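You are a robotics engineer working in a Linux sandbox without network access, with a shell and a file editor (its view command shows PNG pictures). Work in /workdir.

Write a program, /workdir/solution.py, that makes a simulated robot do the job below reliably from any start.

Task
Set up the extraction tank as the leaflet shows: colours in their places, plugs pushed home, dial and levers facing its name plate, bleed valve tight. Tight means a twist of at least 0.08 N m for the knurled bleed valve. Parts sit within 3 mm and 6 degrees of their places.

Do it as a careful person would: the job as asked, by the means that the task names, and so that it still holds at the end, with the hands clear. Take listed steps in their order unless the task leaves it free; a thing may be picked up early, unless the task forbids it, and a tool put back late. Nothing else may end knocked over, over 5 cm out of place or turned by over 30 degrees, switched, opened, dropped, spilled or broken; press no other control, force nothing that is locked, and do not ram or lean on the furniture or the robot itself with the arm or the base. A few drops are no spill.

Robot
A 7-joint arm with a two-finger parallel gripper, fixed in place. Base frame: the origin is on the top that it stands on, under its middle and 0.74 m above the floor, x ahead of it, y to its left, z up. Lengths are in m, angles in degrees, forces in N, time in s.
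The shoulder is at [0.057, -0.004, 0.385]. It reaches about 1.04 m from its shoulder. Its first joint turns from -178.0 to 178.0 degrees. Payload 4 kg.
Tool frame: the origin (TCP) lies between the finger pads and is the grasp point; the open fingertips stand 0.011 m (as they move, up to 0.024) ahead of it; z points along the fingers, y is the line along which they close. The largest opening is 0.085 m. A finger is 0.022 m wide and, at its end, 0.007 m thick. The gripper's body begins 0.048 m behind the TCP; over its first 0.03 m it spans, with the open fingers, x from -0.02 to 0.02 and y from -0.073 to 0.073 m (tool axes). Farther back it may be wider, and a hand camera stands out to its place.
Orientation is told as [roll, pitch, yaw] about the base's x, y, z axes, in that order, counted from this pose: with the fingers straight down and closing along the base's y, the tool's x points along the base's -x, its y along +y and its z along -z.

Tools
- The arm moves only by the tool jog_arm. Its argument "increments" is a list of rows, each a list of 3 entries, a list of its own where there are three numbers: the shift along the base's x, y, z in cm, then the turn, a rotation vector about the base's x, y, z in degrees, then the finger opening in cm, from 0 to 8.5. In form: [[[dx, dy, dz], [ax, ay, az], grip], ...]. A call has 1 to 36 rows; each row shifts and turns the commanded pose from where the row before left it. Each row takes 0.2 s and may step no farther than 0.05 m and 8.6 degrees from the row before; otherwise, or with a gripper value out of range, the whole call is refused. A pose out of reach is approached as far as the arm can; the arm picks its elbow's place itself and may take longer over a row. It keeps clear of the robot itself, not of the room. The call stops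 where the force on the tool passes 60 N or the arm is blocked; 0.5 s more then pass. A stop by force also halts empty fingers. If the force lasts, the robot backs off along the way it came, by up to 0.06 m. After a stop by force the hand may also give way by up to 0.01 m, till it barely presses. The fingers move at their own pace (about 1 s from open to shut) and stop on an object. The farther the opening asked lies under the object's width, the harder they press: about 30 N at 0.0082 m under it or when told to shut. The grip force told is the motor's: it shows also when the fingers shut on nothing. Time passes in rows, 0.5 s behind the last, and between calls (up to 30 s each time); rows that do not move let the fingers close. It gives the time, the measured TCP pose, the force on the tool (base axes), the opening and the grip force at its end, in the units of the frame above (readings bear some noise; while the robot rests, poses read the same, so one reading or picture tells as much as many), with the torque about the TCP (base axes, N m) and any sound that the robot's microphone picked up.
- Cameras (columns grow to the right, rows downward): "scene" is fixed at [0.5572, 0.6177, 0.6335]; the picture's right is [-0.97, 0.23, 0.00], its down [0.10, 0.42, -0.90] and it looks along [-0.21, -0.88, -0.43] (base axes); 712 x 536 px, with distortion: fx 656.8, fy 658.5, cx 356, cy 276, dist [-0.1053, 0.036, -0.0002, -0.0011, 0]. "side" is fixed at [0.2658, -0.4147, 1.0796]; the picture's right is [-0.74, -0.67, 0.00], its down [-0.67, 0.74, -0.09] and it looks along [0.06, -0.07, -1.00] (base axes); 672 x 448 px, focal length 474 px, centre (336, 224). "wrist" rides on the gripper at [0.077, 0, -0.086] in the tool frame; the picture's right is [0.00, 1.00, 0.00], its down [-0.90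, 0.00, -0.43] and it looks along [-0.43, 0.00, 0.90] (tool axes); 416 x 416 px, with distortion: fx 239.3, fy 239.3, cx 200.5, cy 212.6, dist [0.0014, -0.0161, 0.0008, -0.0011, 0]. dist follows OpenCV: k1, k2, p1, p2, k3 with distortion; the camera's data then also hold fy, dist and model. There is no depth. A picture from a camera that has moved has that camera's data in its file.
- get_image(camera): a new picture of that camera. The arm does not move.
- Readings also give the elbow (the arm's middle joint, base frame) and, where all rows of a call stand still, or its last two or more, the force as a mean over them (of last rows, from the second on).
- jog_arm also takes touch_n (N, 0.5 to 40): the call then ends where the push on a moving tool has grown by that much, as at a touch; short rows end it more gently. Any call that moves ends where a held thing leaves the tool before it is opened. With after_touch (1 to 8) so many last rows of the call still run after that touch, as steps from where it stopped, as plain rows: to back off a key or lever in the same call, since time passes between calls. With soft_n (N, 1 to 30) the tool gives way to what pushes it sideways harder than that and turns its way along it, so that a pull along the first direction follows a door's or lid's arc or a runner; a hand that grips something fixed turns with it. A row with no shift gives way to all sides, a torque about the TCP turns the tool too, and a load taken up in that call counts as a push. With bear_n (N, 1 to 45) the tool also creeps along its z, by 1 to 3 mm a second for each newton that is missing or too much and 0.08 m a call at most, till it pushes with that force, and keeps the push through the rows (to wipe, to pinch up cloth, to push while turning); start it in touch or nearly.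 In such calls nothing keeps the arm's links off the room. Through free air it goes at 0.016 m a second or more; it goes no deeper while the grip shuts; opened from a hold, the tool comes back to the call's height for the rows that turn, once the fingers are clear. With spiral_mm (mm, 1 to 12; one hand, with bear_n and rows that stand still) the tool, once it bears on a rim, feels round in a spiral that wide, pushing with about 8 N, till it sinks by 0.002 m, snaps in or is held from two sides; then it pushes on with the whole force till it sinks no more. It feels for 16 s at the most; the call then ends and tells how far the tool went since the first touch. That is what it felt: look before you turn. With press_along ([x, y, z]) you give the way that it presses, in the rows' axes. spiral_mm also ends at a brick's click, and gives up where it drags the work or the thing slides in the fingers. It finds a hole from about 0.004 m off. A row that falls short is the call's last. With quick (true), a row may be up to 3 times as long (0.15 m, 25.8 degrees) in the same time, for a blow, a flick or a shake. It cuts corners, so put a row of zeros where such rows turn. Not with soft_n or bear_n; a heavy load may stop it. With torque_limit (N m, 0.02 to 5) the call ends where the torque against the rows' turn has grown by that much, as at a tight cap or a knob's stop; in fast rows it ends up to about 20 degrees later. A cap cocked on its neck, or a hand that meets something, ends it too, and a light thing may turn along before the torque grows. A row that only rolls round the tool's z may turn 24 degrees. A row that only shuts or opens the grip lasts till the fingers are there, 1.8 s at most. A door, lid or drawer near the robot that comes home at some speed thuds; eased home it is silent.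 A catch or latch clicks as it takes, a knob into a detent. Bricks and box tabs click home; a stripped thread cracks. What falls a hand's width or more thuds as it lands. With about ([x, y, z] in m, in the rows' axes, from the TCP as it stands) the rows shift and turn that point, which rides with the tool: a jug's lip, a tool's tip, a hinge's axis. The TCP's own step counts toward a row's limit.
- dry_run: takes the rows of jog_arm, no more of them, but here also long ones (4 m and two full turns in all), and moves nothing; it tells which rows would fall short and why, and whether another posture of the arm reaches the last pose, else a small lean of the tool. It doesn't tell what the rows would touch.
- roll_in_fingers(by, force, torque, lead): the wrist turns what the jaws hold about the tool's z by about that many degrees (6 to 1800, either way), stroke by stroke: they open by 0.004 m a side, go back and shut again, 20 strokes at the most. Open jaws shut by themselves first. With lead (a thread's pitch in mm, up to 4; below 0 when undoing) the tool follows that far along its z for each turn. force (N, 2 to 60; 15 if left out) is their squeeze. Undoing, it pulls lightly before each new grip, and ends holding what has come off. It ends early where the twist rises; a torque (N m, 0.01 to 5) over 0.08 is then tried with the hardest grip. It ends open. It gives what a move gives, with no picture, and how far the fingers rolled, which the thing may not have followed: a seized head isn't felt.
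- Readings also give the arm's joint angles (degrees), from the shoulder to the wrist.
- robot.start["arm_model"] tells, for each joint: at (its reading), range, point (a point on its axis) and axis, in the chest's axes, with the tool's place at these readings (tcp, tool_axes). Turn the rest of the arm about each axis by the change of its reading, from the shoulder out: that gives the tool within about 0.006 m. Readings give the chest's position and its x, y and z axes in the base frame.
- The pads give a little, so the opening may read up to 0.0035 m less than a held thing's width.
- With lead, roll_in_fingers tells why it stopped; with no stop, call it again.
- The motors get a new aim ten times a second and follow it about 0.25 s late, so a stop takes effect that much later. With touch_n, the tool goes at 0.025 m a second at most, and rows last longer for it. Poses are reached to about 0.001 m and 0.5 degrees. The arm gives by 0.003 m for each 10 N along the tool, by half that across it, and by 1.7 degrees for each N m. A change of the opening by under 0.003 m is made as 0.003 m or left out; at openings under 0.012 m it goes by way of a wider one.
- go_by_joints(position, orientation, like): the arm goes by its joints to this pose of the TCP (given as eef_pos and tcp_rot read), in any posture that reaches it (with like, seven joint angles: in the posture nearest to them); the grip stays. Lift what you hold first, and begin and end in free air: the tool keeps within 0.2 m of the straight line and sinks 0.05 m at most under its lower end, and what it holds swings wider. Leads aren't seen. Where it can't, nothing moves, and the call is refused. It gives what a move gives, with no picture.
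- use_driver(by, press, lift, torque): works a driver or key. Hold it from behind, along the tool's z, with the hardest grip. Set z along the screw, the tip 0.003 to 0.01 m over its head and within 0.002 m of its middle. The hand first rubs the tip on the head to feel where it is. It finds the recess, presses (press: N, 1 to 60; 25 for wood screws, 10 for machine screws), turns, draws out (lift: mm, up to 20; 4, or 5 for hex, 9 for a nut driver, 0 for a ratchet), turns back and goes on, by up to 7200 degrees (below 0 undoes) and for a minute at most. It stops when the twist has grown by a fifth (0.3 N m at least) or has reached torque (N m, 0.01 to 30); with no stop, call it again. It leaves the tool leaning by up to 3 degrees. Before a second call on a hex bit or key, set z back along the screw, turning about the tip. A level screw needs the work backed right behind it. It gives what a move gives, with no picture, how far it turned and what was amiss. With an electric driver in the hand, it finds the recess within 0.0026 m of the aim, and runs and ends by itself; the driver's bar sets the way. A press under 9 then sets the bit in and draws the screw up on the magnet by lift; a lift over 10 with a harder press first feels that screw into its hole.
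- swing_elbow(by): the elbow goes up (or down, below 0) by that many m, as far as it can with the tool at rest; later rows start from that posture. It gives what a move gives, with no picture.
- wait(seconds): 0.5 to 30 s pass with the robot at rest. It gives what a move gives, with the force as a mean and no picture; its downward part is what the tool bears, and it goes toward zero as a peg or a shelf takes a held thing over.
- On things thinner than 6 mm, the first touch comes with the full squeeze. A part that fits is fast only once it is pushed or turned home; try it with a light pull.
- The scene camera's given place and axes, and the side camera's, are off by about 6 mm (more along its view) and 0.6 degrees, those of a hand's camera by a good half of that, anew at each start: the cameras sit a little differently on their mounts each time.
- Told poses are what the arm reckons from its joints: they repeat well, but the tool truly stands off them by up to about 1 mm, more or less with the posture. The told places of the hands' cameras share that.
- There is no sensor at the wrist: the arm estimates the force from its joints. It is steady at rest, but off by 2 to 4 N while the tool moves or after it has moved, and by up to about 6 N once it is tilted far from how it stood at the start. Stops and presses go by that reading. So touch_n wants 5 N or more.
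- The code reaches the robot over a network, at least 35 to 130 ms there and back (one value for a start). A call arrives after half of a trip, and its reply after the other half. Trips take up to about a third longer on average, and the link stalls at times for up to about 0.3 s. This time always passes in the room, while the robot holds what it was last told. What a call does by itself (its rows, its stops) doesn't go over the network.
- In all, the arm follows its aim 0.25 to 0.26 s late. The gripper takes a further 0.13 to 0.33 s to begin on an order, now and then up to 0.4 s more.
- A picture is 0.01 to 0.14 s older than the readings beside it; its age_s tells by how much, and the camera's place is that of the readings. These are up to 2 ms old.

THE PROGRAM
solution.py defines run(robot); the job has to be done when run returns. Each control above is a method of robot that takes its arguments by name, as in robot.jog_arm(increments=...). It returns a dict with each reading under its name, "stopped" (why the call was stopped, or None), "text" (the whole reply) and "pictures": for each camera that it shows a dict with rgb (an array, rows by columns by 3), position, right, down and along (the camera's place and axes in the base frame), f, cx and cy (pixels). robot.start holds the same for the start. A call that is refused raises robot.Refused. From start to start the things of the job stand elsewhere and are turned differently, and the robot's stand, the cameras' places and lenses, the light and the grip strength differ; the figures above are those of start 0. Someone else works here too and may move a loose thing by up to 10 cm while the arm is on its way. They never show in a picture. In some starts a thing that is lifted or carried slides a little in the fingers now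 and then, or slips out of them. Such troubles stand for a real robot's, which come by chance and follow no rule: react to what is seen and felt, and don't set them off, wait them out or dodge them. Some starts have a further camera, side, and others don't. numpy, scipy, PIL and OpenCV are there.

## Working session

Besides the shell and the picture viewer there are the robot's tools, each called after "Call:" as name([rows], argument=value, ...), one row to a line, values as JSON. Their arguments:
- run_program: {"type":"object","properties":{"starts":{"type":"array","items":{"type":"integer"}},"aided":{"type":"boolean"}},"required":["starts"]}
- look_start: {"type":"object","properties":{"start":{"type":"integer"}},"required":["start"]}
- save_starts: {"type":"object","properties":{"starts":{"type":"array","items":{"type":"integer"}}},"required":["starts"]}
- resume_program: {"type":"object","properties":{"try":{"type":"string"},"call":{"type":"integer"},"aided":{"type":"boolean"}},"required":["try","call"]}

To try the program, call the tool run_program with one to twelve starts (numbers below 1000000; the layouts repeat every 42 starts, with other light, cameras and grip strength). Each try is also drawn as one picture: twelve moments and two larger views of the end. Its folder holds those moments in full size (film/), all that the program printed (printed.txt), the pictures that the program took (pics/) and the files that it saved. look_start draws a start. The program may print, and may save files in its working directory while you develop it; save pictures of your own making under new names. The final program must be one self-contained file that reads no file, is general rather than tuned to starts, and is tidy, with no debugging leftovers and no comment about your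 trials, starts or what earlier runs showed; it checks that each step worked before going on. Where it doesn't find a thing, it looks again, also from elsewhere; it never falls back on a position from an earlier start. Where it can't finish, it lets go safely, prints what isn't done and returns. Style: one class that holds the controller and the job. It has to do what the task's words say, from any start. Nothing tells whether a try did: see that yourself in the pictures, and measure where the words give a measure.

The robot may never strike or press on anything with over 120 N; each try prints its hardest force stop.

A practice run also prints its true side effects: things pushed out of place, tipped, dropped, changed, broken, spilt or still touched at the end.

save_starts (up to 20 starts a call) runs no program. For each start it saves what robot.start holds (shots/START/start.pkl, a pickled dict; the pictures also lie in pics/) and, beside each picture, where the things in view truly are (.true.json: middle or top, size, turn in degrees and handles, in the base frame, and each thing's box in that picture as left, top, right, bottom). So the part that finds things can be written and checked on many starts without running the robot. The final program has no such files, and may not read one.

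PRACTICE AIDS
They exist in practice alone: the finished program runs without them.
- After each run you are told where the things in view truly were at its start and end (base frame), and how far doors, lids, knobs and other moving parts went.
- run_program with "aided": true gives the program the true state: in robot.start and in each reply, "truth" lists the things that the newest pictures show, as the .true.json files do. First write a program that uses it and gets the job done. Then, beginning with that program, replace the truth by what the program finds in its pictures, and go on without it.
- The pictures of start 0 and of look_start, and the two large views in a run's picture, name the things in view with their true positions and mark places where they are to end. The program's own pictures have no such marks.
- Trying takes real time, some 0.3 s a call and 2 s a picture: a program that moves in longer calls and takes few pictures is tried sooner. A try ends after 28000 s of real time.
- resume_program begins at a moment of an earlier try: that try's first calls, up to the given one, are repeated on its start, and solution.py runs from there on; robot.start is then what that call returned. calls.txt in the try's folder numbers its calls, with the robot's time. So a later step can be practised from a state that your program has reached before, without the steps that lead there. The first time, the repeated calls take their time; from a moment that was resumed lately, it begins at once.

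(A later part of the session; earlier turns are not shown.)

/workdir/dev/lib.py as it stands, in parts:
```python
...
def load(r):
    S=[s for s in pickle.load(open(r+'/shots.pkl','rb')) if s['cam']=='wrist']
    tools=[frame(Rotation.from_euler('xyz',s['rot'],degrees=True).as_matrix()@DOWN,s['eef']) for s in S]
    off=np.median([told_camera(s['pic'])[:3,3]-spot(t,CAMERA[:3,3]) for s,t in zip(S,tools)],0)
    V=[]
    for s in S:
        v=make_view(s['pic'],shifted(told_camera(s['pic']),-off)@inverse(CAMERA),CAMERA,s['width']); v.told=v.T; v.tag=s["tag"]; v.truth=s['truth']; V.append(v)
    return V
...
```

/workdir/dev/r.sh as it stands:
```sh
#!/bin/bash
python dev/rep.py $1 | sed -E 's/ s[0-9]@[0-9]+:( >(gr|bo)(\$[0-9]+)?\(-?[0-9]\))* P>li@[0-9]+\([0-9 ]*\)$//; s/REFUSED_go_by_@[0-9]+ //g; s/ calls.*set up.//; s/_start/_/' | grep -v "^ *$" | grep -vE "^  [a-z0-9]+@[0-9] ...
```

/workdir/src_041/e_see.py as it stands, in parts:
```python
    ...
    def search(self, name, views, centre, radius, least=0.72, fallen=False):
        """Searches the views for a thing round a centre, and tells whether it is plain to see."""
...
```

```bash
cd /workdir; cat dev/spy.py; cat dev/lib2.py; dev/r.sh 041 400
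```

```text
import pickle,time,traceback,os
np.set_printoptions(precision=1,suppress=True,linewidth=200)
import re
def brief(t):
    t=re.sub(r'; the commanded pose (is now the measured one|now lies on the row.s line, as far along as the tool got)','',t)
    for a,b in (('the force on the tool changed by as much as was asked','TOUCH'),('it sank and bears again, or is held from two sides','SANK'),('the tool went since the first touch','went'),('stopped in row','stop'),('mean force','mF')): t=t.replace(a,b)
    return t[:300]
class Spy:
    def __init__(s,r,n=0): s.r=r; s.start=r.start; s.Refused=r.Refused; s.n=n; s.log=open('log.txt','w'); s.last=r.start; s.truth=[]; s.job=None; os.makedirs('v',exist_ok=True)
    def say(s,*a): print(*a,file=s.log,flush=True)
    def __getattr__(s,n):
        def f(**kw):
            try: r=getattr(s.r,n)(**kw)
            except s.Refused as e: s.say('REFUSED',n,np.round(s.last['joint angles']),np.round(kw.get('like',0))); raise
            s.n+=1
            if r.get('truth'): s.truth=r['truth']
            if 'eef_pos' in r:
                s.last=r
                if n=='go_by_joints' and np.linalg.norm(np.subtract(kw['position'],r['eef_pos']))>0.005: s.say('  OFF',s.n,np.subtract(r['eef_pos'],kw['position'])*1000,np.array(kw['like']),np.array(r['joint angles']),brief(r['text'].split('\n')[0]))
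                if n!='go_by_joints' or r['stopped']:
                    o=' '.join('%s=%s'%(k[:5],v) for k,v in kw.items() if k not in('increments','press_along','position','orientation','like'))
                    d=np.sum([q[0] for q in kw['increments']],0)*10 if 'increments' in kw else ''
                    extra=[l for l in r['text'].split('\n') if not l.startswith(('clock','eef_pos','tcp_rot','wrist_','width','grip_f','joint','elbow','chest','truth'))]
                    s.say('    %d %.0fs'%(s.n,r['clock']),n[:4],d,o or '','p',np.array(r['eef_pos'])*1000,'F',np.array(r['wrist_force']),'M',np.array(r['wrist_torque'])*100,'w%.1f g%.0f'%(r['width']*1000,r['grip_force']),brief(' '.join(extra)))
            if n=='roll_in_fingers': s.say('    ROLL',{k:v for k,v in r.items() if k not in ('pictures','text','truth','joint angles','elbow','chest position','chest axes')})
            if n=='get_image':
                pickle.dump(dict(pic=r['pictures'][kw['camera']],truth=r.get('truth'),state=snapshot(s.job,True)),open('v/%04d.pkl'%s.n,'wb'))
            return r
        return f
def snapshot(j,light=False):
    return dict(things={n:(t.T,t.in_hand,t.merit) for n,t in j.things.items()},mount=j.mount,camera_offsets=list(j.camera_offsets),cast=j.cast,top=None if light else j.top,assembly=[t.name for t in j.assembly],held=j.held and j.held.name,opening=j.opening,aim=j.aim,tool=j.tool,width=j.width,joints=j.joints,arm=j.arm,fast=[n for n,t in j.things.items() if t.fast],extra={},grip=j.held and (j.held.imprint and dict(points=j.held.imprint.points,tangents=j.held.imprint.tangents),j.held.hung))
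def restore(j,d):
    j.things={n:make_thing({**BODIES,'stand':STAND,'wall':WALL,'unseen':UNSEEN}[n],T,n) for n,(T,h,m) in d['things'].items()}
    for n,(T,h,m) in d['things'].items(): j.things[n].in_hand=h; j.things[n].merit=m
    for n in d.get('fast',()): j.things[n].fast=True
    j.assembly=[j.things[n] for n in d['assembly']]; j.held=d['held'] and j.things[d['held']]
    for k in ('mount','camera_offsets','cast','top','opening','aim'): setattr(j,k,d[k])
    if d.get('grip') and d['grip'][0]: j.held.imprint=SimpleNamespace(**{**vars(j.held.body),**d['grip'][0],'boxes':[],'rods':[]}); j.held.hung=d['grip'][1]
TRUE={'board':'cartridge board','tank':'extraction tank','lid':'teal tank lid','rack':'white tube rack','gauge':'vacuum gauge','valve':'knurled bleed valve'}
def true_error(spy,t):
    w=t.name.split(); key=TRUE.get(t.name) or ('white stopcock' if w[0]=='stopcock' else w[0]+(' collection tube' if w[-1]=='tube' else ' sorbent cartridge'))
    c=[q for q in spy.truth if q['name']==key]
    if not c: return ''
    mid=spot(t.T,(t.body.corners.min(0)+t.body.corners.max(0))/2); q=min(c,key=lambda q:np.linalg.norm(mid-q['centre']))
    return 'err %s tilt %.0f/%s yaw %.1f/%s'%((mid-q['centre'])*1000,between(t.T[:3,2],EZ),q['tilt'],heading(t.T[:3,0]),q['yaw'])
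def traced(name,before=None,after=None):
    f=getattr(TankJob,name)
    def g(j,*a,**k):
        if before: before(j,*a,**k)
        r=f(j,*a,**k)
        if after: after(j,r,*a,**k)
        return r
    setattr(TankJob,name,g)
def snap(j,tag):
    j.robot.say('SNAP',j.robot.n,tag,'cpu %.0f'%time.process_time()); pickle.dump(snapshot(j),open('v/s%04d.pkl'%j.robot.n,'wb'))
def describe(j,m,t,*a):
    if m is None: return j.robot.say(' choose none')
    t=m.thing; a=t.T@m.grip; b=goals_of(m.site)[m.goal]@m.grip
    j.robot.say(' choose',t.name,'flat'*m.hold.flat,'->',m.site.base.name if m.site.base else 'ground','cost %.1f w%.1f pick%.0f place%.0f cam%s'%(m.cost,m.hold.width/MM,between(a[:3,2],-EZ),between(b[:3,2],-EZ),'+' if b[2,0]>0 else '-'),'tip',spot(m.grip,[0,0,finger_reach(m.hold.width)])/MM)
traced('search',after=lambda j,r,n,v,*a,**k:j.robot.say('  search',j.robot.n,n,len(v),r,'%.2f'%j.things[n].merit if r else '',true_error(j.robot,j.things[n]) if r else ''))
traced('confirm',after=lambda j,r,t,v:j.robot.say('  confirm',j.robot.n,t.name,len(v),r,'%.2f'%t.merit,true_error(j.robot,t)))
traced('calibrate_on_board',after=lambda j,r,v:j.robot.say('  mount',(inverse(CAMERA)@j.mount)[:3,3]/MM,rotvec((inverse(CAMERA)@j.mount)[:3,:3]).round(2).tolist(),len(r),true_error(j.robot,j.things['board'])))
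traced('look_at',after=lambda j,r,*a,**k:r or j.robot.say('  LOOK FAILED',a[:2]))
traced('travel',after=lambda j,r,*a,**k:r or j.robot.say('  TRAVEL FAILED'))
traced('look_closely',before=lambda j,t:snap(j,'locate '+t.name))
traced('hunt',before=lambda j,n:j.robot.say(' HUNT',n))
traced('choose',after=describe)
traced('way_down',after=lambda j,m:(j.robot.say(' WAYDOWN'),describe(j,m,None)))
traced('grasp',after=lambda j,r,*a:j.robot.say(' take',r))
traced('shove',before=lambda j,t:snap(j,'shove'),after=lambda j,r,*a:j.robot.say(' shove',r))
traced('sits_at',after=lambda j,r,t,s:j.robot.say(' sits_at',t.name,r,'%.2f'%t.merit,true_error(j.robot,t),'yaw off %.1f'%wrap(heading(t.T[:3,0])-heading(goals_of(s)[0,:3,0]))))
traced('lower',before=lambda j,m:(snap(j,'lower'),j.robot.say('  goal',j.tool_for(m)[:3,3]/MM),pickle.dump((m.grip,m.hold,m.goal,m.site.frames,(m.site.depth,m.site.sinks),m.site.push,m.site.screwed,m.site.base and m.site.base.name),open('v/m%04d.pkl'%j.robot.n,'wb'))))
traced('touch_down',after=lambda j,r,*a:j.robot.say('  peck %.1f'%(r/MM)))
traced('drag',before=lambda j,t,c:j.robot.say(' DRAG',t.name,rotvec(c[:3,:3]),(spot(c,t.T[:3,3])-t.T[:3,3])/MM))
traced('memorise_load',after=lambda j,r:j.robot.say('  grip',j.robot.n,len(j.held.imprint.points),true_error(j.robot,j.held)))
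traced('install',before=lambda j,n,s:snap(j,'install '+n))
traced('look_over',after=lambda j,r:(snap(j,'over'),j.robot.say('FINAL',final_errors(j))))
def final_errors(j):
    T={}
    for cam in ('scene',):
        for q in j.robot.truth+(j.robot.r.get_image(camera=cam).get('truth') or []): T[q['name'],tuple(np.round(q['centre'],2))]=q
    T=list(T.values()); tk=[q for q in T if q['name']=='extraction tank']
    if not tk: return ''
    out=[]; tk=tk[0]; F=frame(turn(EZ,tk['yaw']),[*tk['centre'][:2],0]); F=F@frame(turn(EZ,180*(F[:3,0]@j.things['tank'].T[:3,0]<0))); L=F@frame(p=[0,0,.065])
    for n,s in j.sites().items():
        t=j.things[n]; w=n.split(); key=TRUE.get(n) or ('white stopcock' if w[0]=='stopcock' else w[0]+(' collection tube' if w[-1]=='tube' else ' sorbent cartridge'))
        G={'tank':F,'rack':F@frame(p=[0,0,.01]),'lid':L}[s.base.name]@s.frames[0]; mid=spot(G,(t.body.corners.min(0)+t.body.corners.max(0))/2); c=[q for q in T if q['name']==key]
        if not c: continue
        q=min(c,key=lambda q:np.linalg.norm(mid-q['centre'])); a=0 if t.body.round else wrap(q['yaw']-heading(F[:3,0])); a=(a+90)%180-90 if n=='rack' else a
        out.append('%s %.1f/%d'%(w[0][0]+w[-1][:2],np.linalg.norm(mid-q['centre'])/MM,round(a))+('t%d'%q['tilt'] if q['tilt']>1 else ''))
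    return ' '.join(out)
traced('put',after=lambda j,r,*a,**k:j.robot.say(' put',r))
def b5(j,t,v): j._t=t.T
traced('touch_up',before=b5,after=lambda j,r,t,v:j.robot.say('  touch_up',t.name,(t.T-j._t)[:2,3]/MM,'sup %.2f'%support(t,v,j.besides(t)),true_error(j.robot,t)))
def b4(j): j._h=j.held.in_hand
traced('check_load',before=b4,after=lambda j,r:j.robot.say('  load',j.robot.n,'%.2f'%j.held.merit,'slid',(spot(j.held.in_hand,j.held.body.middle)-spot(j._h,j.held.body.middle))/MM,rotvec(j.held.in_hand[:3,:3]@j._h[:3,:3].T),true_error(j.robot,j.held)))
def resumed(robot,run,call):
    spy=Spy(robot,call); arm=pickle.load(open('/workdir/runs/%s/v/s%04d.pkl'%(run,call),'rb'))
    robot.start.setdefault('arm_model',None)
    j=TankJob.__new__(TankJob); j.robot=spy; spy.job=j; j.arm=arm['arm']; j.chance=np.random.default_rng(0); restore(j,arm); j.dead_ends=[]; j.faults=[]; j.set_aside=[]; j.laid=False; j.touches=j.balks=0; j.force=0; j.close_views=[]; j.tool,j.width,j.joints=arm['tool'],arm['width'],arm['joints']
    m=None; p='/workdir/runs/%s/v/m%04d.pkl'%(run,call)
    if os.path.exists(p):
        g,w,goal,fr,depth,push,screwed,base=pickle.load(open(p,'rb')); j.held.hold=w; m=SimpleNamespace(grip=g,hold=w,goal=goal,site=make_site(base and j.things[base],fr,*depth,0,push,screwed))
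    return j,m
def loud(name):
    f=getattr(TankJob,name)
    def g(j):
        try: return f(j)
        except Exception: j.robot.say(traceback.format_exc()); raise
    setattr(TankJob,name,g)
for _n in ('survey','assemble','look_over'): loud(_n)
def guarded(j,f):
    try: f()
    except Exception: j.robot.say(traceback.format_exc()); print(traceback.format_exc().strip().split('\n')[-1][-100:])
    snap(j,'end')
def run(robot):
    spy=Spy(robot); j=spy.job=TankJob(spy); guarded(j,j.work)
import pickle,sys,glob,os,time
exec(open('/workdir/dev/lib.py').read())
exec(''.join(open(f).read() for f in sorted(glob.glob('/workdir/src/[d-f]*.py'))))
def job(run,n):
    d=state(run,n); j=TankJob.__new__(TankJob); j.chance=np.random.default_rng(0); j.things=things_of(d); j.dead_ends=[]; j.set_aside=[]; j.close_views=[]
    for k in ('mount','camera_offsets','cast','top','opening','aim','arm','tool','width','joints'): setattr(j,k,d[k])
    for k,v in d['extra'].items(): setattr(j,k,v)
    j.assembly=[j.things[n] for n in d['assembly']]; j.held=d['held'] and j.things[d['held']]
    return j
def P(*p): return frame(p=np.array(p)*MM)
def desc(m,t):
    if m is None: return 'none'
    t=m.thing; a=t.T@m.grip; b=goals_of(m.site)[m.goal]@m.grip
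    return t.name+' > %s cost %.1f w%.1f pick%.0f place%.0f cam%s tip %s'%(m.site.base.name if m.site.base else 'ground',m.cost,m.hold.width/MM,between(a[:3,2],-EZ),between(b[:3,2],-EZ),'+' if b[2,0]>0 else '-',(spot(m.grip,[0,0,finger_reach(m.hold.width)])/MM).round(1))
def job_at(run,n):
    d=pickle.load(open('/workdir/runs/%s/v/%04d.pkl'%(run,n),'rb'))['state']; last=state(run,snaps(run)[-1])
    j=job(run,snaps(run)[-1]); j.things=things_of(d)
    for k in ('opening','aim','tool','width','joints'): setattr(j,k,d[k])
    j.assembly=[j.things[n] for n in d['assembly']]; j.held=d['held'] and j.things[d['held']]
    return j
041_186 920
  lid@181: HUNT_lid@194 shove_True@194 HUNT_lid@217 shove_True@217 >ta(1)
  gauge@256: MISS>li@324(10x -2..10) WAYDOWN@327 >gr(11) MISS>li@433(17x 10..11) MISS>li@515(17x 10..11) WAYDOWN@517 >gr(-1) >li(1)
  valve@569: P>li@602(8 3)
  yca@822: P>li@874(10 10 11 11 10 7)
041_187 1260
  gauge@211: HUNT_gauge@207 NOTAKE@207 NOTAKE@207 LEFT@257 HUNT_gauge@261 >gr(1) MISS>li@357(12 11 11 11 11 11 10) MISS>li@404(12 12 12 12 12 11 11) MISS>li@454(13 13 13 13 12 12 12) MISS>li@524(10x 1..12) WAYDOWN@526 >gr(2) MISS>li@620(11x -0..11) WAYDOWN@623 >gr(9) P>bo@682(6 7 7 7 -2) MISS>li@773(17x 14..15) MISS>li@855(17x 14..15) WAYDOWN@857 >gr(10) >li(1)
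  s1@943: MISS>bo@964() >bo(-2) P>li@1041(8x 7..9)
  s3@1097: TRAVEL_FAILED@1113 MISS>li@1113() TRAVEL_FAILED@1118 >li(6)
041_188 715
  gauge@234: NOTAKE@245 >gr(-0) >bo(-2) >li(1)
  yca@625: P>li@661(7 6)
041_190 818
  rack@25: HUNT_rack@38 shove_True@38 HUNT_rack@61 shove_True@61 >gr(-0) >ta(-0)
  s1@321: HUNT_stopcock_@337 shove_True@337 >gr(-0) >bo(-1) MISS>li@427(7) P>li@476(9 9 8 8 10 10 7)
  rca@646: >gr(-0) P>li@733(9x 7..11)
041_191 814
  rack@25: >gr(1) MISS>ta@63() >ta(1)
  gauge@213: >gr(2) MISS>li@328(17x 11..14) P>li@395(11x 5..14)
  s1@433: >gr(-0) NOTAKE@457 >bo(-0) P>li@529(9 9 10 8)
  rca@661: >gr(0) P>li@726(11 7)
041_192 804
041_193 141 calls 555s Not done: can't find the rack; not fitted: rack, lid, red cartridge, yellow cart
  rack@29: OFF_44_[193.9_@43 LEFT@44 HUNT_rack@48 >gr(-0) LEFT@100 HUNT_rack@104
041_194 728
  rack@29: HUNT_rack@42 shove_True@42 HUNT_rack@66 shove_True@66 >gr(1) >ta(0)
  s3@489: >gr(-0) >bo(-2) P>li@582(9 8 7)
  rca@586: P>li@631(7 7 7 6)
  yca@635: MISS>li@649() >li(4)
041_196 734
041_197 825
  rack@26: HUNT_rack@39 shove_True@39 >gr(2) >ta(-0)
  btu@196: P>ra@239(24 26 24 0)
  gauge@275: TRAVEL_FAILED@271 NOTAKE@271 P>li@344(9x 2..10)
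  s1@382: >s3:bo$67(-2) >gr(-0) OFF_461_[-0.1_@459 THUD@461 HUNT_stopcock_@465 P>li@523(7 9 7)
  rca@630: >bo(-3) MISS>li@682() WAYDOWN@684 >gr(-0) >li(5)
041_198 777
  rack@27: OFF_42_[1._1.7@41 >gr(-0) >ta(0)
  valve@252: P>li@294(9 10 10 3)
  s3@496: >bca:bo(-2) >gr(0) >bo(-0) P>li@622(8 9 9 8)
041_216 677
  gauge@242: bump@252 NOTAKE@256 >bo(-2) >li(2)
```

```bash
cd /workdir; awk '/install gauge/{p=1} /install valve/{p=0} p' runs/041_start186/log.txt | grep -vE "^    [0-9]+ " | grep -v "peck" | cut -c1-200 | head -70
```

```text
SNAP 256 install gauge cpu 170
SNAP 256 locate gauge cpu 170
  search 261 gauge 2 False  
  confirm 261 gauge 2 True 0.88 
  touch_up board [0.3 0.5] sup 0.54 
 choose gauge  -> lid cost 25.3 w41.4 pick30 place51 cam- tip [ 0.  -5.7 36.5]
  search 264 gauge 3 False  
  confirm 264 gauge 3 True 0.91 
  grip 269 197 
 take True
  touch_up lid [ 0.6 -0.2] sup 0.62 
  load 277 0.48 slid [0. 0. 0.] [0. 0. 0.] 
  touch_up lid [ 0.1 -0.2] sup 0.62 
SNAP 277 lower cpu 200
  goal [ 562.1 -213.6  135.7]
  load 282 0.48 slid [0. 0. 0.] [0. 0. 0.] 
  load 307 0.38 slid [0. 0. 0.] [0. 0. 0.] 
  load 325 0.19 slid [0. 0. 0.] [0. 0. 0.] 
  load 326 0.20 slid [0. 0. 0.] [0. 0. 0.] 
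 put False
SNAP 326 locate lid cpu 202
  confirm 332 lid 2 True 1.09 
 WAYDOWN
 choose gauge  -> ground cost 16.3 w41.4 pick0 place40 cam+ tip [-0.  -6.2 36.9]
  load 336 0.19 slid [0. 0. 0.] [0. 0. 0.] 
SNAP 336 lower cpu 206
  goal [ 623.2 -102.4   22.1]
 put True
SNAP 344 locate gauge cpu 206
  search 348 gauge 2 True 0.83 
  confirm 348 gauge 2 True 0.83 
 choose gauge  -> lid cost 23.6 w41.4 pick45 place43 cam+ tip [-0.   0.  37.9]
  search 350 gauge 3 False  
  confirm 350 gauge 3 True 0.83 
  grip 355 185 
 take True
  touch_up lid [0.2 0.3] sup 0.74 
  load 363 0.78 slid [0. 0. 0.] [0. 0. 0.] 
  touch_up lid [0.  0.1] sup 0.75 
SNAP 363 lower cpu 229
  goal [ 560.1 -208.9  139. ]
  load 368 0.77 slid [0. 0. 0.] [0. 0. 0.] 
  load 393 0.75 slid [0. 0. 0.] [0. 0. 0.] 
  load 434 0.70 slid [0. 0. 0.] [0. 0. 0.] 
 put False
SNAP 434 locate lid cpu 231
  confirm 439 lid 2 True 1.20 
 choose gauge  -> lid cost 9.5 w41.4 pick43 place43 cam+ tip [ 0.1 -0.  37.7]
  touch_up lid [0.  0.1] sup 0.77 
  load 445 0.67 slid [0. 0. 0.] [0. 0. 0.] 
  touch_up lid [-0.2 -0.1] sup 0.75 
SNAP 445 lower cpu 234
  goal [ 559.9 -209.1  139. ]
  load 450 0.69 slid [0. 0. 0.] [0. 0. 0.] 
  load 475 0.65 slid [0. 0. 0.] [0. 0. 0.] 
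  load 516 0.59 slid [0. 0. 0.] [0. 0. 0.] 
 put False
SNAP 516 locate lid cpu 236
  confirm 521 lid 2 True 1.22 
 WAYDOWN
 choose gauge  -> ground cost 12.2 w41.4 pick43 place45 cam- tip [ 0.1 -0.  37.7]
REFUSED go_by_joints [  14.   51.   -1.   79.   52.   60. -118.] [14. 79. -0. 49. 42. 78. 47.]
  load 525 0.71 slid [0. 0. 0.] [0. 0. 0.] 
SNAP 525 lower cpu 239
  goal [663.5 -60.1  26.8]
 put True
SNAP 532 locate gauge cpu 239
  search 538 gauge 2 True 0.94 
  confirm 538 gauge 2 True 0.94 
 choose gauge  -> lid cost 23.9 w41.4 pick45 place45 cam+ tip [ 0.  -0.3 38.2]
```

```bash
cd /workdir; awk '/install gauge/{p=1} /install valve/{p=0} p' runs/041_start187/log.txt | grep -vE "^    [0-9]+ " | grep -v "peck" | cut -c1-160 | head -130; cat dev/t25.py; cat dev/t28.py
```

```text
SNAP 211 install gauge cpu 190
SNAP 211 locate gauge cpu 190
  search 215 gauge 2 False  
  confirm 215 gauge 2 False 0.14 
 HUNT gauge
REFUSED go_by_joints [ 70.  35.  -0. 106.   7.  55.  73.] [ 87.  26.  -0. 127.  25.  38. 100.]
REFUSED go_by_joints [ 78.  30.  -1. 117.  16.  46.  86.] [ 87.  26.  -0. 127.  25.  38. 100.]
  search 222 gauge 3 True 0.96 
  touch_up board [ 0.3 -0.1] sup 0.60 
  search 222 red cartridge 3 False  
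  confirm 222 red cartridge 3 True 0.91 
  search 222 stopcock 3 3 False  
  confirm 222 stopcock 3 3 True 0.93 
SNAP 222 locate gauge cpu 219
  search 229 gauge 2 False  
  confirm 229 gauge 2 True 0.82 
SNAP 229 locate gauge cpu 227
  search 234 gauge 2 False  
  confirm 234 gauge 2 True 0.85 
 choose gauge  -> board cost 28.7 w41.4 pick45 place45 cam+ tip [-0.  -1.9 44.6]
 take False
SNAP 234 locate gauge cpu 234
  search 239 gauge 2 False  
  confirm 239 gauge 2 True 0.84 
 choose gauge  -> board cost 29.7 w41.4 pick60 place30 cam- tip [-0.  -0.5 42.5]
 take False
SNAP 239 locate gauge cpu 242
  search 245 gauge 2 False  
  confirm 245 gauge 2 True 0.85 
 choose gauge  -> board cost 30.7 w41.4 pick45 place50 cam+ tip [ 3.2 -2.1 38.9]
  search 249 gauge 3 False  
  confirm 249 gauge 3 True 0.84 
  grip 254 150 
 take True
 HUNT gauge
  search 267 gauge 3 True 0.95 
SNAP 267 locate gauge cpu 270
  search 273 gauge 2 False  
  confirm 273 gauge 2 True 0.85 
SNAP 273 locate gauge cpu 277
  search 279 gauge 2 False  
  confirm 279 gauge 2 True 0.82 
 choose gauge  -> ground cost 22.0 w41.4 pick15 place14 cam+ tip [ 0.  -7.  47.7]
  search 283 gauge 3 False  
  confirm 283 gauge 3 True 0.84 
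  grip 288 184 
 take True
REFUSED go_by_joints [ 48.  15.  -1. 126. -14.  50. 134.] [ 86.  23.  -9. 130.  36.  32.  15.]
REFUSED go_by_joints [ 66.  20.  -6. 128.  11.  41.  75.] [ 86.  23.  -9. 130.  36.  32.  15.]
REFUSED go_by_joints [ 75.  22.  -8. 129.  24.  37.  45.] [ 86.  23.  -9. 130.  36.  32.  15.]
REFUSED go_by_joints [ 81.  23.  -7. 129.  30.  34.  31.] [ 86.  23.  -9. 130.  36.  32.  15.]
REFUSED go_by_joints [ 90.  35. -16. 135.  81.  32. -58.] [  80.   49.  -16.  132.  135.   20. -151.]
  load 301 0.57 slid [0. 0. 0.] [0. 0. 0.] 
SNAP 301 lower cpu 299
  goal [ 63.1 388.6  26. ]
 put True
SNAP 308 locate gauge cpu 299
  search 312 gauge 2 True 0.88 
  confirm 312 gauge 2 True 0.88 
 choose gauge  -> lid cost 24.5 w41.4 pick45 place45 cam+ tip [ 0.  -2.2 38.2]
  search 314 gauge 3 False  
  confirm 314 gauge 3 True 0.91 
  grip 319 168 
 take True
  touch_up lid [-0.4 -0.1] sup 0.72 
  load 328 0.70 slid [0. 0. 0.] [0. 0. 0.] 
  touch_up lid [-0.   0.1] sup 0.74 
SNAP 328 lower cpu 319
  goal [449.4 279.6 138.8]
  load 333 0.74 slid [0. 0. 0.] [0. 0. 0.] 
  load 358 0.62 slid [-0.1  0.1 -2.6] [ 0.3 -6.8 -0.1] 
  load 359 0.74 slid [0. 0. 0.] [0. 0. 0.] 
 put False
SNAP 359 locate lid cpu 321
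  confirm 366 lid 2 True 1.14 
 choose gauge  -> lid cost 16.4 w41.4 pick44 place51 cam+ tip [ 0.1 -4.  36.8]
  touch_up lid [-0.3 -0.4] sup 0.68 
  load 375 0.73 slid [0. 0. 0.] [0. 0. 0.] 
  touch_up lid [-0.1 -0.3] sup 0.67 
SNAP 375 lower cpu 323
  goal [448.9 279.3 135.6]
  load 380 0.70 slid [0. 0. 0.] [0. 0. 0.] 
  load 405 0.59 slid [ 0.2  0.2 -2.4] [ 0.1 -6.6  0.2] 
  load 406 0.68 slid [0. 0. 0.] [0. 0. 0.] 
 put False
SNAP 406 locate lid cpu 325
REFUSED go_by_joints [ 83.  49.  31. 135. 138.  34. 159.] [  88.   44.   -0.  114.   78.   52. -151.]
REFUSED go_by_joints [ 83.  49.  31. 135. 138.  34. 159.] [ 85.  47.  15. 124. 108.  43.   4.]
REFUSED go_by_joints [ 83.  46.  13. 125. 108.  44.   5.] [  88.   44.   -0.  114.   78.   52. -151.]
  confirm 416 lid 2 True 1.08 
 choose gauge  -> lid cost 21.4 w41.4 pick51 place58 cam+ tip [ 0.2 -5.5 35.9]
  touch_up lid [-0.1 -0.4] sup 0.64 
  load 425 0.69 slid [0. 0. 0.] [0. 0. 0.] 
  touch_up lid [-0.1  0.1] sup 0.66 
SNAP 425 lower cpu 327
  goal [448.8 280.  132.5]
  load 430 0.66 slid [0. 0. 0.] [0. 0. 0.] 
  load 455 0.61 slid [-0.7  0.1 -0.3] [-0.  -4.5  0.2] 
  load 456 0.66 slid [0. 0. 0.] [0. 0. 0.] 
 put False
SNAP 456 locate lid cpu 329
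REFUSED go_by_joints [ 85.  55.  28. 136. 133.  44. 156.] [  88.   44.   -0.  114.   78.   52. -151.]
REFUSED go_by_joints [ 85.  55.  28. 136. 133.  44. 156.] [ 86.  50.  14. 125. 105.  48.   2.]
REFUSED go_by_joints [ 85.  49.  12. 125. 105.  49.   4.] [  88.   44.   -0.  114.   78.   52. -151.]
  confirm 466 lid 2 True 1.10 
 choose gauge  -> lid cost 23.4 w41.4 pick51 place62 cam+ tip [ 0.3 -5.9 36.8]
  touch_up lid [ 0.  -0.5] sup 0.63 
  load 475 0.67 slid [0. 0. 0.] [0. 0. 0.] 
  touch_up lid [0.2 0. ] sup 0.62 
SNAP 475 lower cpu 331
  goal [448.8 279.8 131.9]
  load 480 0.66 slid [0. 0. 0.] [0. 0. 0.] 
  load 505 0.56 slid [0. 0. 0.] [0. 0. 0.] 
  load 523 0.16 slid [0. 0. 0.] [0. 0. 0.] 
  load 525 0.18 slid [0. 0. 0.] [0. 0. 0.] 
 put False
SNAP 525 locate lid cpu 333
REFUSED go_by_joints [ 77.  57.  13. 135. 123.  58. 164.] [  88.   44.   -0.  114.   78.   52. -151.]
REFUSED go_by_joints [ 77.  57.  13. 135. 123.  58. 164.] [ 82.  50.   6. 125. 100.  55.   6.]
REFUSED go_by_joints [ 81.  50.   5. 125. 101.  56.   6.] [  88.   44.   -0.  114.   78.   52. -151.]
  confirm 535 lid 2 True 1.11 
 WAYDOWN
 choose gauge  -> ground cost 11.5 w41.4 pick51 place30 cam- tip [ 0.3 -5.9 36.8]
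  load 538 0.23 slid [0. 0. 0.] [0. 0. 0.] 
SNAP 538 lower cpu 335
  goal [571.3 191.   25.3]
 put True
SNAP 545 locate gauge cpu 335
  search 551 gauge 2 True 0.92 
  confirm 551 gauge 2 True 0.92 
exec(open('/workdir/dev/lib2.py').read())
rows=[]
for spec in sys.argv[1:]:
    run,*ns=spec.split(':'); ims=[]; g=None
    for n in map(int,ns):
        v=shot(run,n,maps=False); name=v.state['held']; t=v.things[name]
        if g is None:
            t.T=v.tool@t.in_hand; fit(t,[v],[],[0.1,0.2,0.2,0.2,0.1,0.2],(2,2),axes(t.T[:3,2],v.tool[:3,1])); g=imprint(t,v,[]); h=inverse(v.tool)@t.T
            c0=spot(inverse(v.tool),middle_of(t))
            ims.append(overlay(v,[t],spot(v.tool,c0),80,280,gamma=1))
        ims.append(label(overlay(v,[],spot(v.tool,c0),80,280,gamma=1),'%d'%n))
    ims.append(overlay(v,[make_thing(g,v.tool@h)],spot(v.tool,c0),80,280,gamma=1))
    rows.append(np.hstack(ims))
cv2.imwrite('viz/a.png',np.vstack(rows))
"""t28.py RUN:pic:name[:half] ... : thing as believed after the picture"""
exec(open('/workdir/dev/lib2.py').read())
ims=[]
for s in sys.argv[1:]:
    run,n,name,*h=s.split(':'); n=max(c for c in calls(run) if c<=int(n)); v=shot(run,n); th=after(run,n); t=th[name]
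    low=carry(t.T,t.body.points)[:,2].min()
    ims.append(label(overlay(v,[t],middle_of(t),int(h[0]) if h else 70,320,gamma=0.8),'%s %d low %.1f'%(run[-7:],n,low/MM)))
while len(ims)%4 and len(ims)>4: ims.append(0*ims[0])
cv2.imwrite('viz/a.png',np.vstack([np.hstack(ims[k:k+4]) for k in range(0,len(ims),4)]))
```

```bash
cd /workdir; export OMP_NUM_THREADS=1; python dev/t25.py 041_start186:355:363:393:434 041_start186:269:277:307:325 041_start187:319:328:358:405 && python - <<'E'
import cv2
a=cv2.imread('/workdir/viz/a.png'); print(a.shape)
E
```

```text
(840, 1680, 3)
```

View /workdir/viz/a.png

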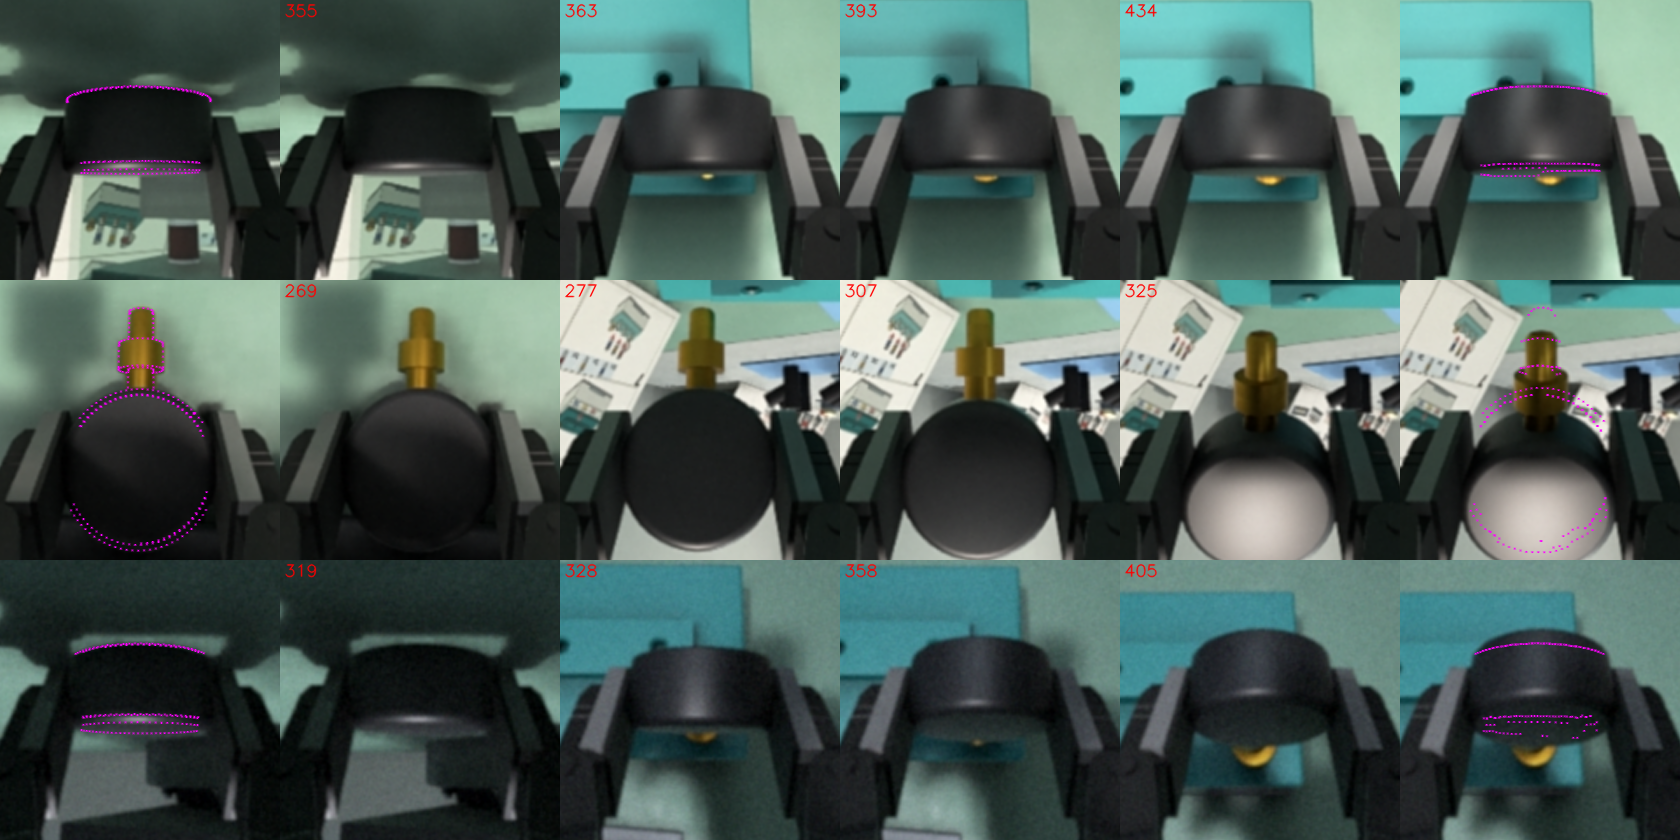

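```bash
cd /workdir; export OMP_NUM_THREADS=1; ls runs/041_start186/v | tr '\n' ' ' | grep -oE "0(25[6-9]|26[0-9]|34[0-9]|35[0-9]|53[0-9]|54[0-9]).pkl" | tr '\n' ' '; python dev/t28.py 041_start186:346:gauge:60 041_start186:348:gauge:60 041_start186:350:gauge:60 041_start186:264:gauge:60 041_start187:310:gauge:60 041_start187:312:gauge:60 041_start187:314:gauge:60 041_start186:540:gauge:60; grep -A12 "SNAP 363 lower" runs/041_start186/log.txt | cut -c1-170; grep -A14 "SNAP 277 lower" runs/041_start186/log.txt | cut -c1-170
```

```text
0256.pkl 0258.pkl 0261.pkl 0264.pkl 0269.pkl 0346.pkl 0348.pkl 0350.pkl 0355.pkl 0535.pkl 0538.pkl 0541.pkl 0546.pkl 0256.pkl 0344.pkl 0532.pkl SNAP 363 lower cpu 229
  goal [ 560.1 -208.9  139. ]
    364 809s jog_ [ 0.   0.1 -4. ]  p [ 560.2 -208.5  165.9] F [ 0.4 -0.9  0.9] M [ 22.  18. -21.] w41.2 g27 
    365 810s jog_ [-0.1 -0.4 -2. ]  p [ 560.1 -209.6  163.5] F [ 0.6 -0.8  1. ] M [ 25.   9. -23.] w41.2 g27 
    366 812s jog_ [  0.    0.  -26.5] touch=8 p [ 560.2 -209.5  149.7] F [ 0.5 -0.9  2.5] M [ 32.  12. -38.] w41.2 g27 stop 11: TOUCH
  peck 10.7
    367 814s jog_ [ 0.   0.  19.8]  p [ 559.7 -208.7  169. ] F [-0.6 -1.4  0.6] M [ 25.   5. -13.] w41.2 g26 
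  load 368 0.77 slid [0. 0. 0.] [0. 0. 0.] 
    369 815s jog_ [ 1.8  0.6 -4. ]  p [ 562.2 -209.4  164.5] F [-0.4 -1.1  0.9] M [ 25.  16. -15.] w41.2 g27 
    370 816s jog_ [-0.2  0.5 -2. ]  p [ 562.2 -208.1  163.4] F [-0.4 -1.3  0.7] M [ 13.  16. -12.] w41.2 g27 
    371 819s jog_ [  0.    0.  -26.5] touch=8 p [ 562.2 -208.3  149.1] F [-0.8 -1.7  2.2] M [27.  9. -3.] w41.2 g27 stop 11: TOUCH
  peck 10.1
    372 820s jog_ [ 0.   0.  20.4]  p [ 561.6 -208.   169.1] F [ 0.5 -1.9  1. ] M [ 39.  12. -33.] w41.2 g27 
SNAP 277 lower cpu 200
  goal [ 562.1 -213.6  135.7]
    278 640s jog_ [ 0.2 -0.1 -4. ]  p [ 562.  -213.7  162.3] F [ 0.3 -1.9  0.5] M [ 29.  11. -16.] w42.0 g29 
    279 641s jog_ [ 0.1  0.1 -2. ]  p [ 562.  -213.7  159.8] F [ 0.7 -1.9  0.7] M [29. 24. -9.] w42.0 g28 
    280 644s jog_ [  0.    0.  -26.5] touch=8 p [ 562.7 -213.5  145.4] F [ 0.3 -2.4  1.6] M [ 48.   8. -42.] w42.0 g28 stop 11: TOUCH
  peck 9.7
    281 646s jog_ [ 0.   0.  20.8]  p [ 561.9 -213.4  166. ] F [-0.2 -1.6  0.2] M [ 18.  25. -11.] w42.0 g29 
  load 282 0.48 slid [0. 0. 0.] [0. 0. 0.] 
    283 647s jog_ [ 1.3 -0.1 -4. ]  p [ 563.6 -213.7  161.9] F [ 0.  -1.5  1. ] M [ 12.  -5. -15.] w42.0 g28 
    284 648s jog_ [ 0.4  0.1 -2. ]  p [ 564.5 -213.8  160. ] F [ 0.3 -1.7  1.4] M [32. 20. -7.] w42.0 g29 
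    285 651s jog_ [  0.    0.  -26.5] touch=8 p [ 563.3 -213.9  145.4] F [-0.2 -1.5  2.1] M [54. 19. -5.] w42.0 g28 stop 11: TOUCH
  peck 9.7
    286 652s jog_ [ 0.   0.  20.8]  p [ 564.1 -213.4  166.8] F [ 0.5 -1.4  1.3] M [ 19.  13. -23.] w42.0 g28 
    287 653s jog_ [-0.2  2.  -4. ]  p [ 563.7 -211.1  162. ] F [ 0.8 -1.2  1.9] M [ 55.  15. -22.] w42.0 g28 
    288 654s jog_ [-0.6 -0.8 -2. ]  p [ 563.7 -212.6  159.8] F [ 1.  -1.6  1.8] M [ 31.  26. -41.] w42.0 g29 
```

View /workdir/viz/a.png

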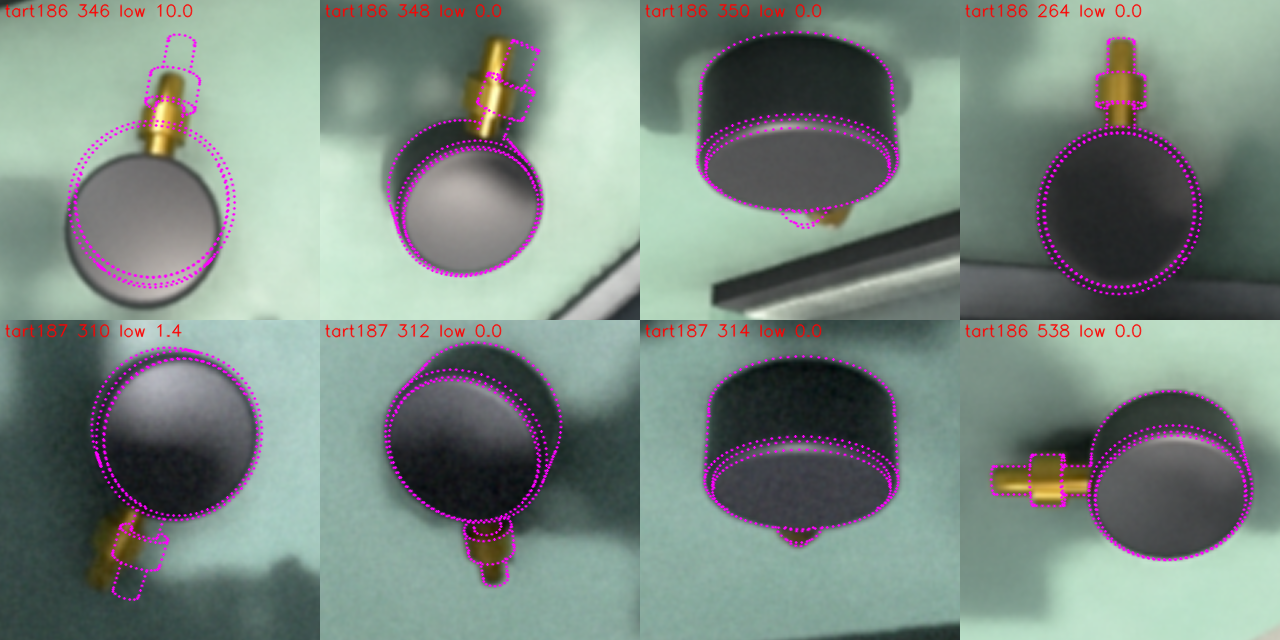

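```bash
cd /workdir; export OMP_NUM_THREADS=1; cat > dev/t48.py <<'E'
exec(open('/workdir/dev/lib2.py').read())
import re
for run in sorted(glob.glob('/workdir/runs/0[34]*')):
    name=os.path.basename(run)
    if name<'034' or not os.path.exists(run+'/log.txt'): continue
    L=open(run+'/log.txt').read().split('\n'); ch=None; out=[]
    for i,l in enumerate(L):
        if l.startswith(' choose') : ch=l
        m=re.match(r'SNAP (\d+) lower',l)
        if m and ch and ch.startswith(' choose gauge') and 'ground' not in ch:
            n=int(m[1]); d=pickle.load(open(run+'/v/s%04d.pkl'%n,'rb')); G=d['things']['gauge'][0]
            goal=np.array(L[i+1].split('[')[1].rstrip(']').split(),float); pk=[]; last=None
            for k in range(i+2,len(L)):
                if L[k].startswith(' put'): ok='True' in L[k]; break
                if 'touch=8' in L[k]: last=np.array(L[k].split(' p [')[1].split(']')[0].split(),float)
                if L[k].startswith('  peck'): pk.append((float(L[k].split()[1]),last))
            if not pk: continue
            b=min(pk,key=lambda p:p[0]); off=(b[1]-goal)@G[:3,:3]
            w=re.search(r'w([\d.]+) (pick\d+ place\d+ cam.)',ch); ty=ch.split('tip [')[1].split()[1]
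            out.append('%s w%s %s y%s n%d %s %s'%(ch.split('->')[1].split()[0][:2],w[1][:2],w[2].replace('pick','').replace(' place','/').replace(' cam',''),ty,len(pk),'ok' if ok else 'MISS','(%.1f %.1f)'%tuple(off[:2]) if b[0]<6 else ''))
    if out: print(name.replace('start',''),' | '.join(out))
E
python dev/t48.py
```

```text
039_127 bo w41 61/46- y-1. n11 ok (-1.6 3.8) | li w19 1/0- y-0. n1 ok (0.0 0.7)
039_130 li w19 1/0- y0. n1 ok (0.2 -0.1)
039_133 bo w41 30/54+ y-3.9 n1 ok (-0.0 0.2) | li w19 2/0- y0. n1 ok (0.4 -0.2)
039_137 li w19 3/0- y0. n1 ok (-0.5 1.0)
039_139 bo w41 46/44- y2.7 n1 ok (0.4 0.2) | li w19 1/0- y0. n1 ok (-0.2 -0.4)
039_143 li w19 1/0- y0. n1 ok (0.3 -0.4)
039_147 li w19 45/26+ y0. n1 ok (-0.4 -0.1)
039_160 bo w41 30/52+ y-5. n1 ok (-0.5 0.1) | li w19 2/0- y0. n17 MISS  | li w19 1/7- y0.4 n24 MISS  | li w19 30/39- y0. n1 ok (0.2 0.1)
039_161 bo w41 61/35- y3.5 n17 MISS (2.1 3.9) | bo w41 1/35- y3.4 n12 ok (-3.0 -1.4) | bo w41 30/60+ y1. n1 ok (-0.2 0.6) | li w19 3/0+ y0. n1 ok (-0.4 0.5)
039_162 bo w41 61/46- y-1. n3 ok (-1.0 1.7) | li w19 0/0- y-0. n1 ok (-0.3 0.1)
039_163 li w19 2/0+ y0. n1 ok (-0.4 0.1)
040_170 bo w41 60/33- y3.7 n1 ok (-0.1 -0.6) | li w19 2/0+ y-0. n1 ok (0.5 -0.1)
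040_171 li w19 3/0- y0. n1 ok (-0.6 -0.1)
040_173 li w41 45/44+ y-2.2 n1 ok (0.1 -0.4)
040_176 li w41 45/44+ y-2.3 n1 ok (-0.2 -0.1)
040_177 li w19 3/0+ y0. n1 ok (0.0 0.4)
040_178 li w41 30/59+ y-4.6 n1 ok (0.2 -0.8)
040_180 li w19 9/0+ y0. n2 ok (2.5 0.4)
040_182 bo w41 45/48- y-2. n1 ok (-0.0 -0.6) | li w19 2/0+ y-0. n1 ok (-0.3 -0.3)
040_183 li w19 2/0+ y0. n1 ok (-0.9 0.3)
040_184 li w19 2/0+ y0. n1 ok (0.2 -1.1)
040_195 li w19 2/0- y-0. n1 ok (-1.1 -0.1)
041_186 li w41 30/51- y-5.7 n10 MISS (2.3 3.1) | li w41 45/43+ y0. n17 MISS  | li w41 43/43+ y-0. n17 MISS  | li w41 45/45+ y-0.3 n1 ok (-0.1 0.1)
041_187 li w41 45/45+ y-2.2 n7 MISS  | li w41 44/51+ y-4. n7 MISS  | li w41 51/58+ y-5.5 n7 MISS  | li w41 51/62+ y-5.9 n10 MISS (5.3 -0.6) | li w41 30/59- y-4.2 n11 MISS (4.4 0.6) | bo w41 30/63- y-4.5 n5 ok (-1.3 1.1) | li w19 2/0+ y0. n17 MISS  | li w19 1/7- y0.1 n17 MISS  | li w19 45/56+ y-0. n1 ok (-0.3 -0.2)
041_188 bo w41 45/43+ y-0. n1 ok (0.4 0.4) | li w19 1/0+ y0. n1 ok (-0.5 0.3)
041_190 li w19 2/0+ y0. n1 ok (0.3 0.3)
041_191 li w41 45/44- y-4.8 n17 MISS  | li w41 1/43- y-1.4 n11 ok (2.9 1.8)
041_192 li w19 1/0- y-0. n1 ok (-0.0 -0.6)
041_194 bo w41 60/47- y-1.1 n1 ok (0.2 0.2) | li w19 2/0+ y-0. n1 ok (0.1 -0.4)
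041_196 li w41 45/44+ y-2.3 n1 ok (0.0 -0.3)
041_197 li w19 27/0+ y-0. n9 ok (-3.8 1.0)
041_198 li w19 2/0- y0. n1 ok (-0.3 -0.5)
041_216 bo w41 45/46- y-1.9 n1 ok (-0.2 0.0) | li w19 2/0+ y0. n1 ok (-0.1 -0.4)
```

```bash
cd /workdir; export OMP_NUM_THREADS=1; awk '/SNAP 545 locate gauge/{p=1} /install valve/{p=0} p' runs/041_start187/log.txt | grep -vE "^    [0-9]+ |REFUSED" | grep -v "peck" | cut -c1-160 | sed -n 20,62p; echo; awk '/install gauge/{p=1} /install valve/{p=0} p' runs/039_start160/log.txt | grep -vE "^    [0-9]+ |REFUSED" | grep -v "peck" | cut -c1-160 | sed -n 8,32p
```

```text
  confirm 628 lid 2 True 1.11 
 WAYDOWN
 choose gauge  -> ground cost 5.8 w41.4 pick1 place30 cam+ tip [-0.1 -4.4 40.3]
  load 631 0.23 slid [0. 0. 0.] [0. 0. 0.] 
SNAP 631 lower cpu 355
  goal [609.1 204.2  25.8]
 put True
SNAP 639 locate gauge cpu 355
  search 643 gauge 2 True 0.79 
  confirm 643 gauge 2 True 0.79 
 choose gauge  -> board cost 30.3 w41.4 pick30 place63 cam- tip [-0.2 -4.5 42.7]
  search 645 gauge 3 False  
  confirm 645 gauge 3 True 0.90 
  grip 650 204 
 take True
  load 658 0.48 slid [0. 0. 0.] [0. 0. 0.] 
  touch_up board [ 0.3 -0.1] sup 0.39 
SNAP 658 lower cpu 374
  goal [347.1 498.6  66.3]
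  load 663 0.46 slid [0. 0. 0.] [0. 0. 0.] 
 put True
SNAP 682 locate gauge cpu 375
  search 688 gauge 2 False  
  confirm 688 gauge 2 True 0.95 
  touch_up board [-0.6 -1. ] sup 0.54 
  search 688 stopcock 2 2 False  
  confirm 688 stopcock 2 2 True 0.97 
 choose gauge  -> lid cost 2.6 w19.8 pick2 place0 cam+ tip [ 0.  0. 44.]
  search 690 gauge 3 False  
  confirm 690 gauge 3 True 0.95 
  grip 695 32 
 take True
  touch_up lid [0.1 0.2] sup 0.75 
  load 703 0.50 slid [4.9 0.1 0.1] [ 0.2  6.6 -0.3] 
  touch_up lid [-0.2  0. ] sup 0.73 
SNAP 703 lower cpu 411
  goal [463.2 279.7 153.2]
  load 708 0.60 slid [0. 0. 0.] [0. 0. 0.] 
  load 733 0.53 slid [0. 0. 0.] [0. 0. 0.] 
  load 774 0.54 slid [0. 0. 0.] [0. 0. 0.] 
 put False
SNAP 774 locate lid cpu 413
  confirm 779 lid 2 True 0.98 

  search 240 gauge 3 False  
  confirm 240 gauge 3 True 0.89 
  grip 245 59 
 take True
  load 252 0.67 slid [0. 0. 0.] [0. 0. 0.] 
  touch_up board [ 0.5 -0.2] sup 0.52 
SNAP 252 lower cpu 153
  goal [507.5  -4.6  64.3]
 put True
SNAP 259 locate gauge cpu 153
  search 265 gauge 2 False  
  confirm 265 gauge 2 True 0.92 
  touch_up board [-1.2 -0.5] sup 0.33 
  search 265 stopcock 1 2 False  
  confirm 265 stopcock 1 2 True 0.90 
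  search 265 stopcock 3 2 False  
  confirm 265 stopcock 3 2 True 0.97 
 choose gauge  -> lid cost 3.4 w19.8 pick2 place0 cam- tip [-0.  0. 44.]
  confirm 267 gauge 3 True 1.01 
  grip 272 32 
 take True
  touch_up lid [0.6 0. ] sup 0.80 
  load 280 0.51 slid [4.3 0.2 2.9] [ 0.3  7.3 -0.3] 
  touch_up lid [-0.4 -0. ] sup 0.80 
SNAP 280 lower cpu 166
```

```bash
cd /workdir; export OMP_NUM_THREADS=1; python dev/t25.py 041_start187:695:703:708:774 039_start160:272:280:285:310 ; grep -n "choose gauge" -A8 runs/041_start197/log.txt | grep -vE "^[0-9]+-    [0-9]" | cut -c1-120 | head; grep -E "^  (grip|load)" runs/041_start197/log.txt | sed -n 12,20p
```

```text
296: choose gauge  -> lid cost 9.8 w19.8 pick27 place0 cam- tip [-0.  0. 44.]
297-  TRAVEL FAILED
298- take False
299-SNAP 279 locate gauge cpu 153
300-  confirm 283 gauge 2 True 1.07 
301-  touch_up board [-0.1  0.1] sup 0.57 
302-  search 283 yellow cartridge 2 False  
303-  confirm 283 yellow cartridge 2 True 0.92 
304-  search 283 blue cartridge 2 False  
--
  load 219 0.78 slid [0. 0. 0.] [0. 0. 0.] 
  load 224 0.79 slid [0. 0. 0.] [0. 0. 0.] 
  grip 257 110 
  load 264 0.86 slid [0. 0. 0.] [0. 0. 0.] 
  grip 290 26 
  load 299 0.52 slid [0.7 0.2 5.8] [ 0.3 -1.4 -0.6] 
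  load 305 0.65 slid [0. 0. 0.] [0. 0. 0.] 
  load 330 0.65 slid [0. 0. 0.] [0. 0. 0.] 
  grip 361 63 Traceback (most recent call last):
  File "/workdir/dev/t25.py", line 6, in <module>
    v=shot(run,n,maps=False); name=v.state['held']; t=v.things[name]
  File "<string>", line 52, in shot
FileNotFoundError: [Errno 2] No such file or directory: '/workdir/runs/039_start160/v/0285.pkl'
```

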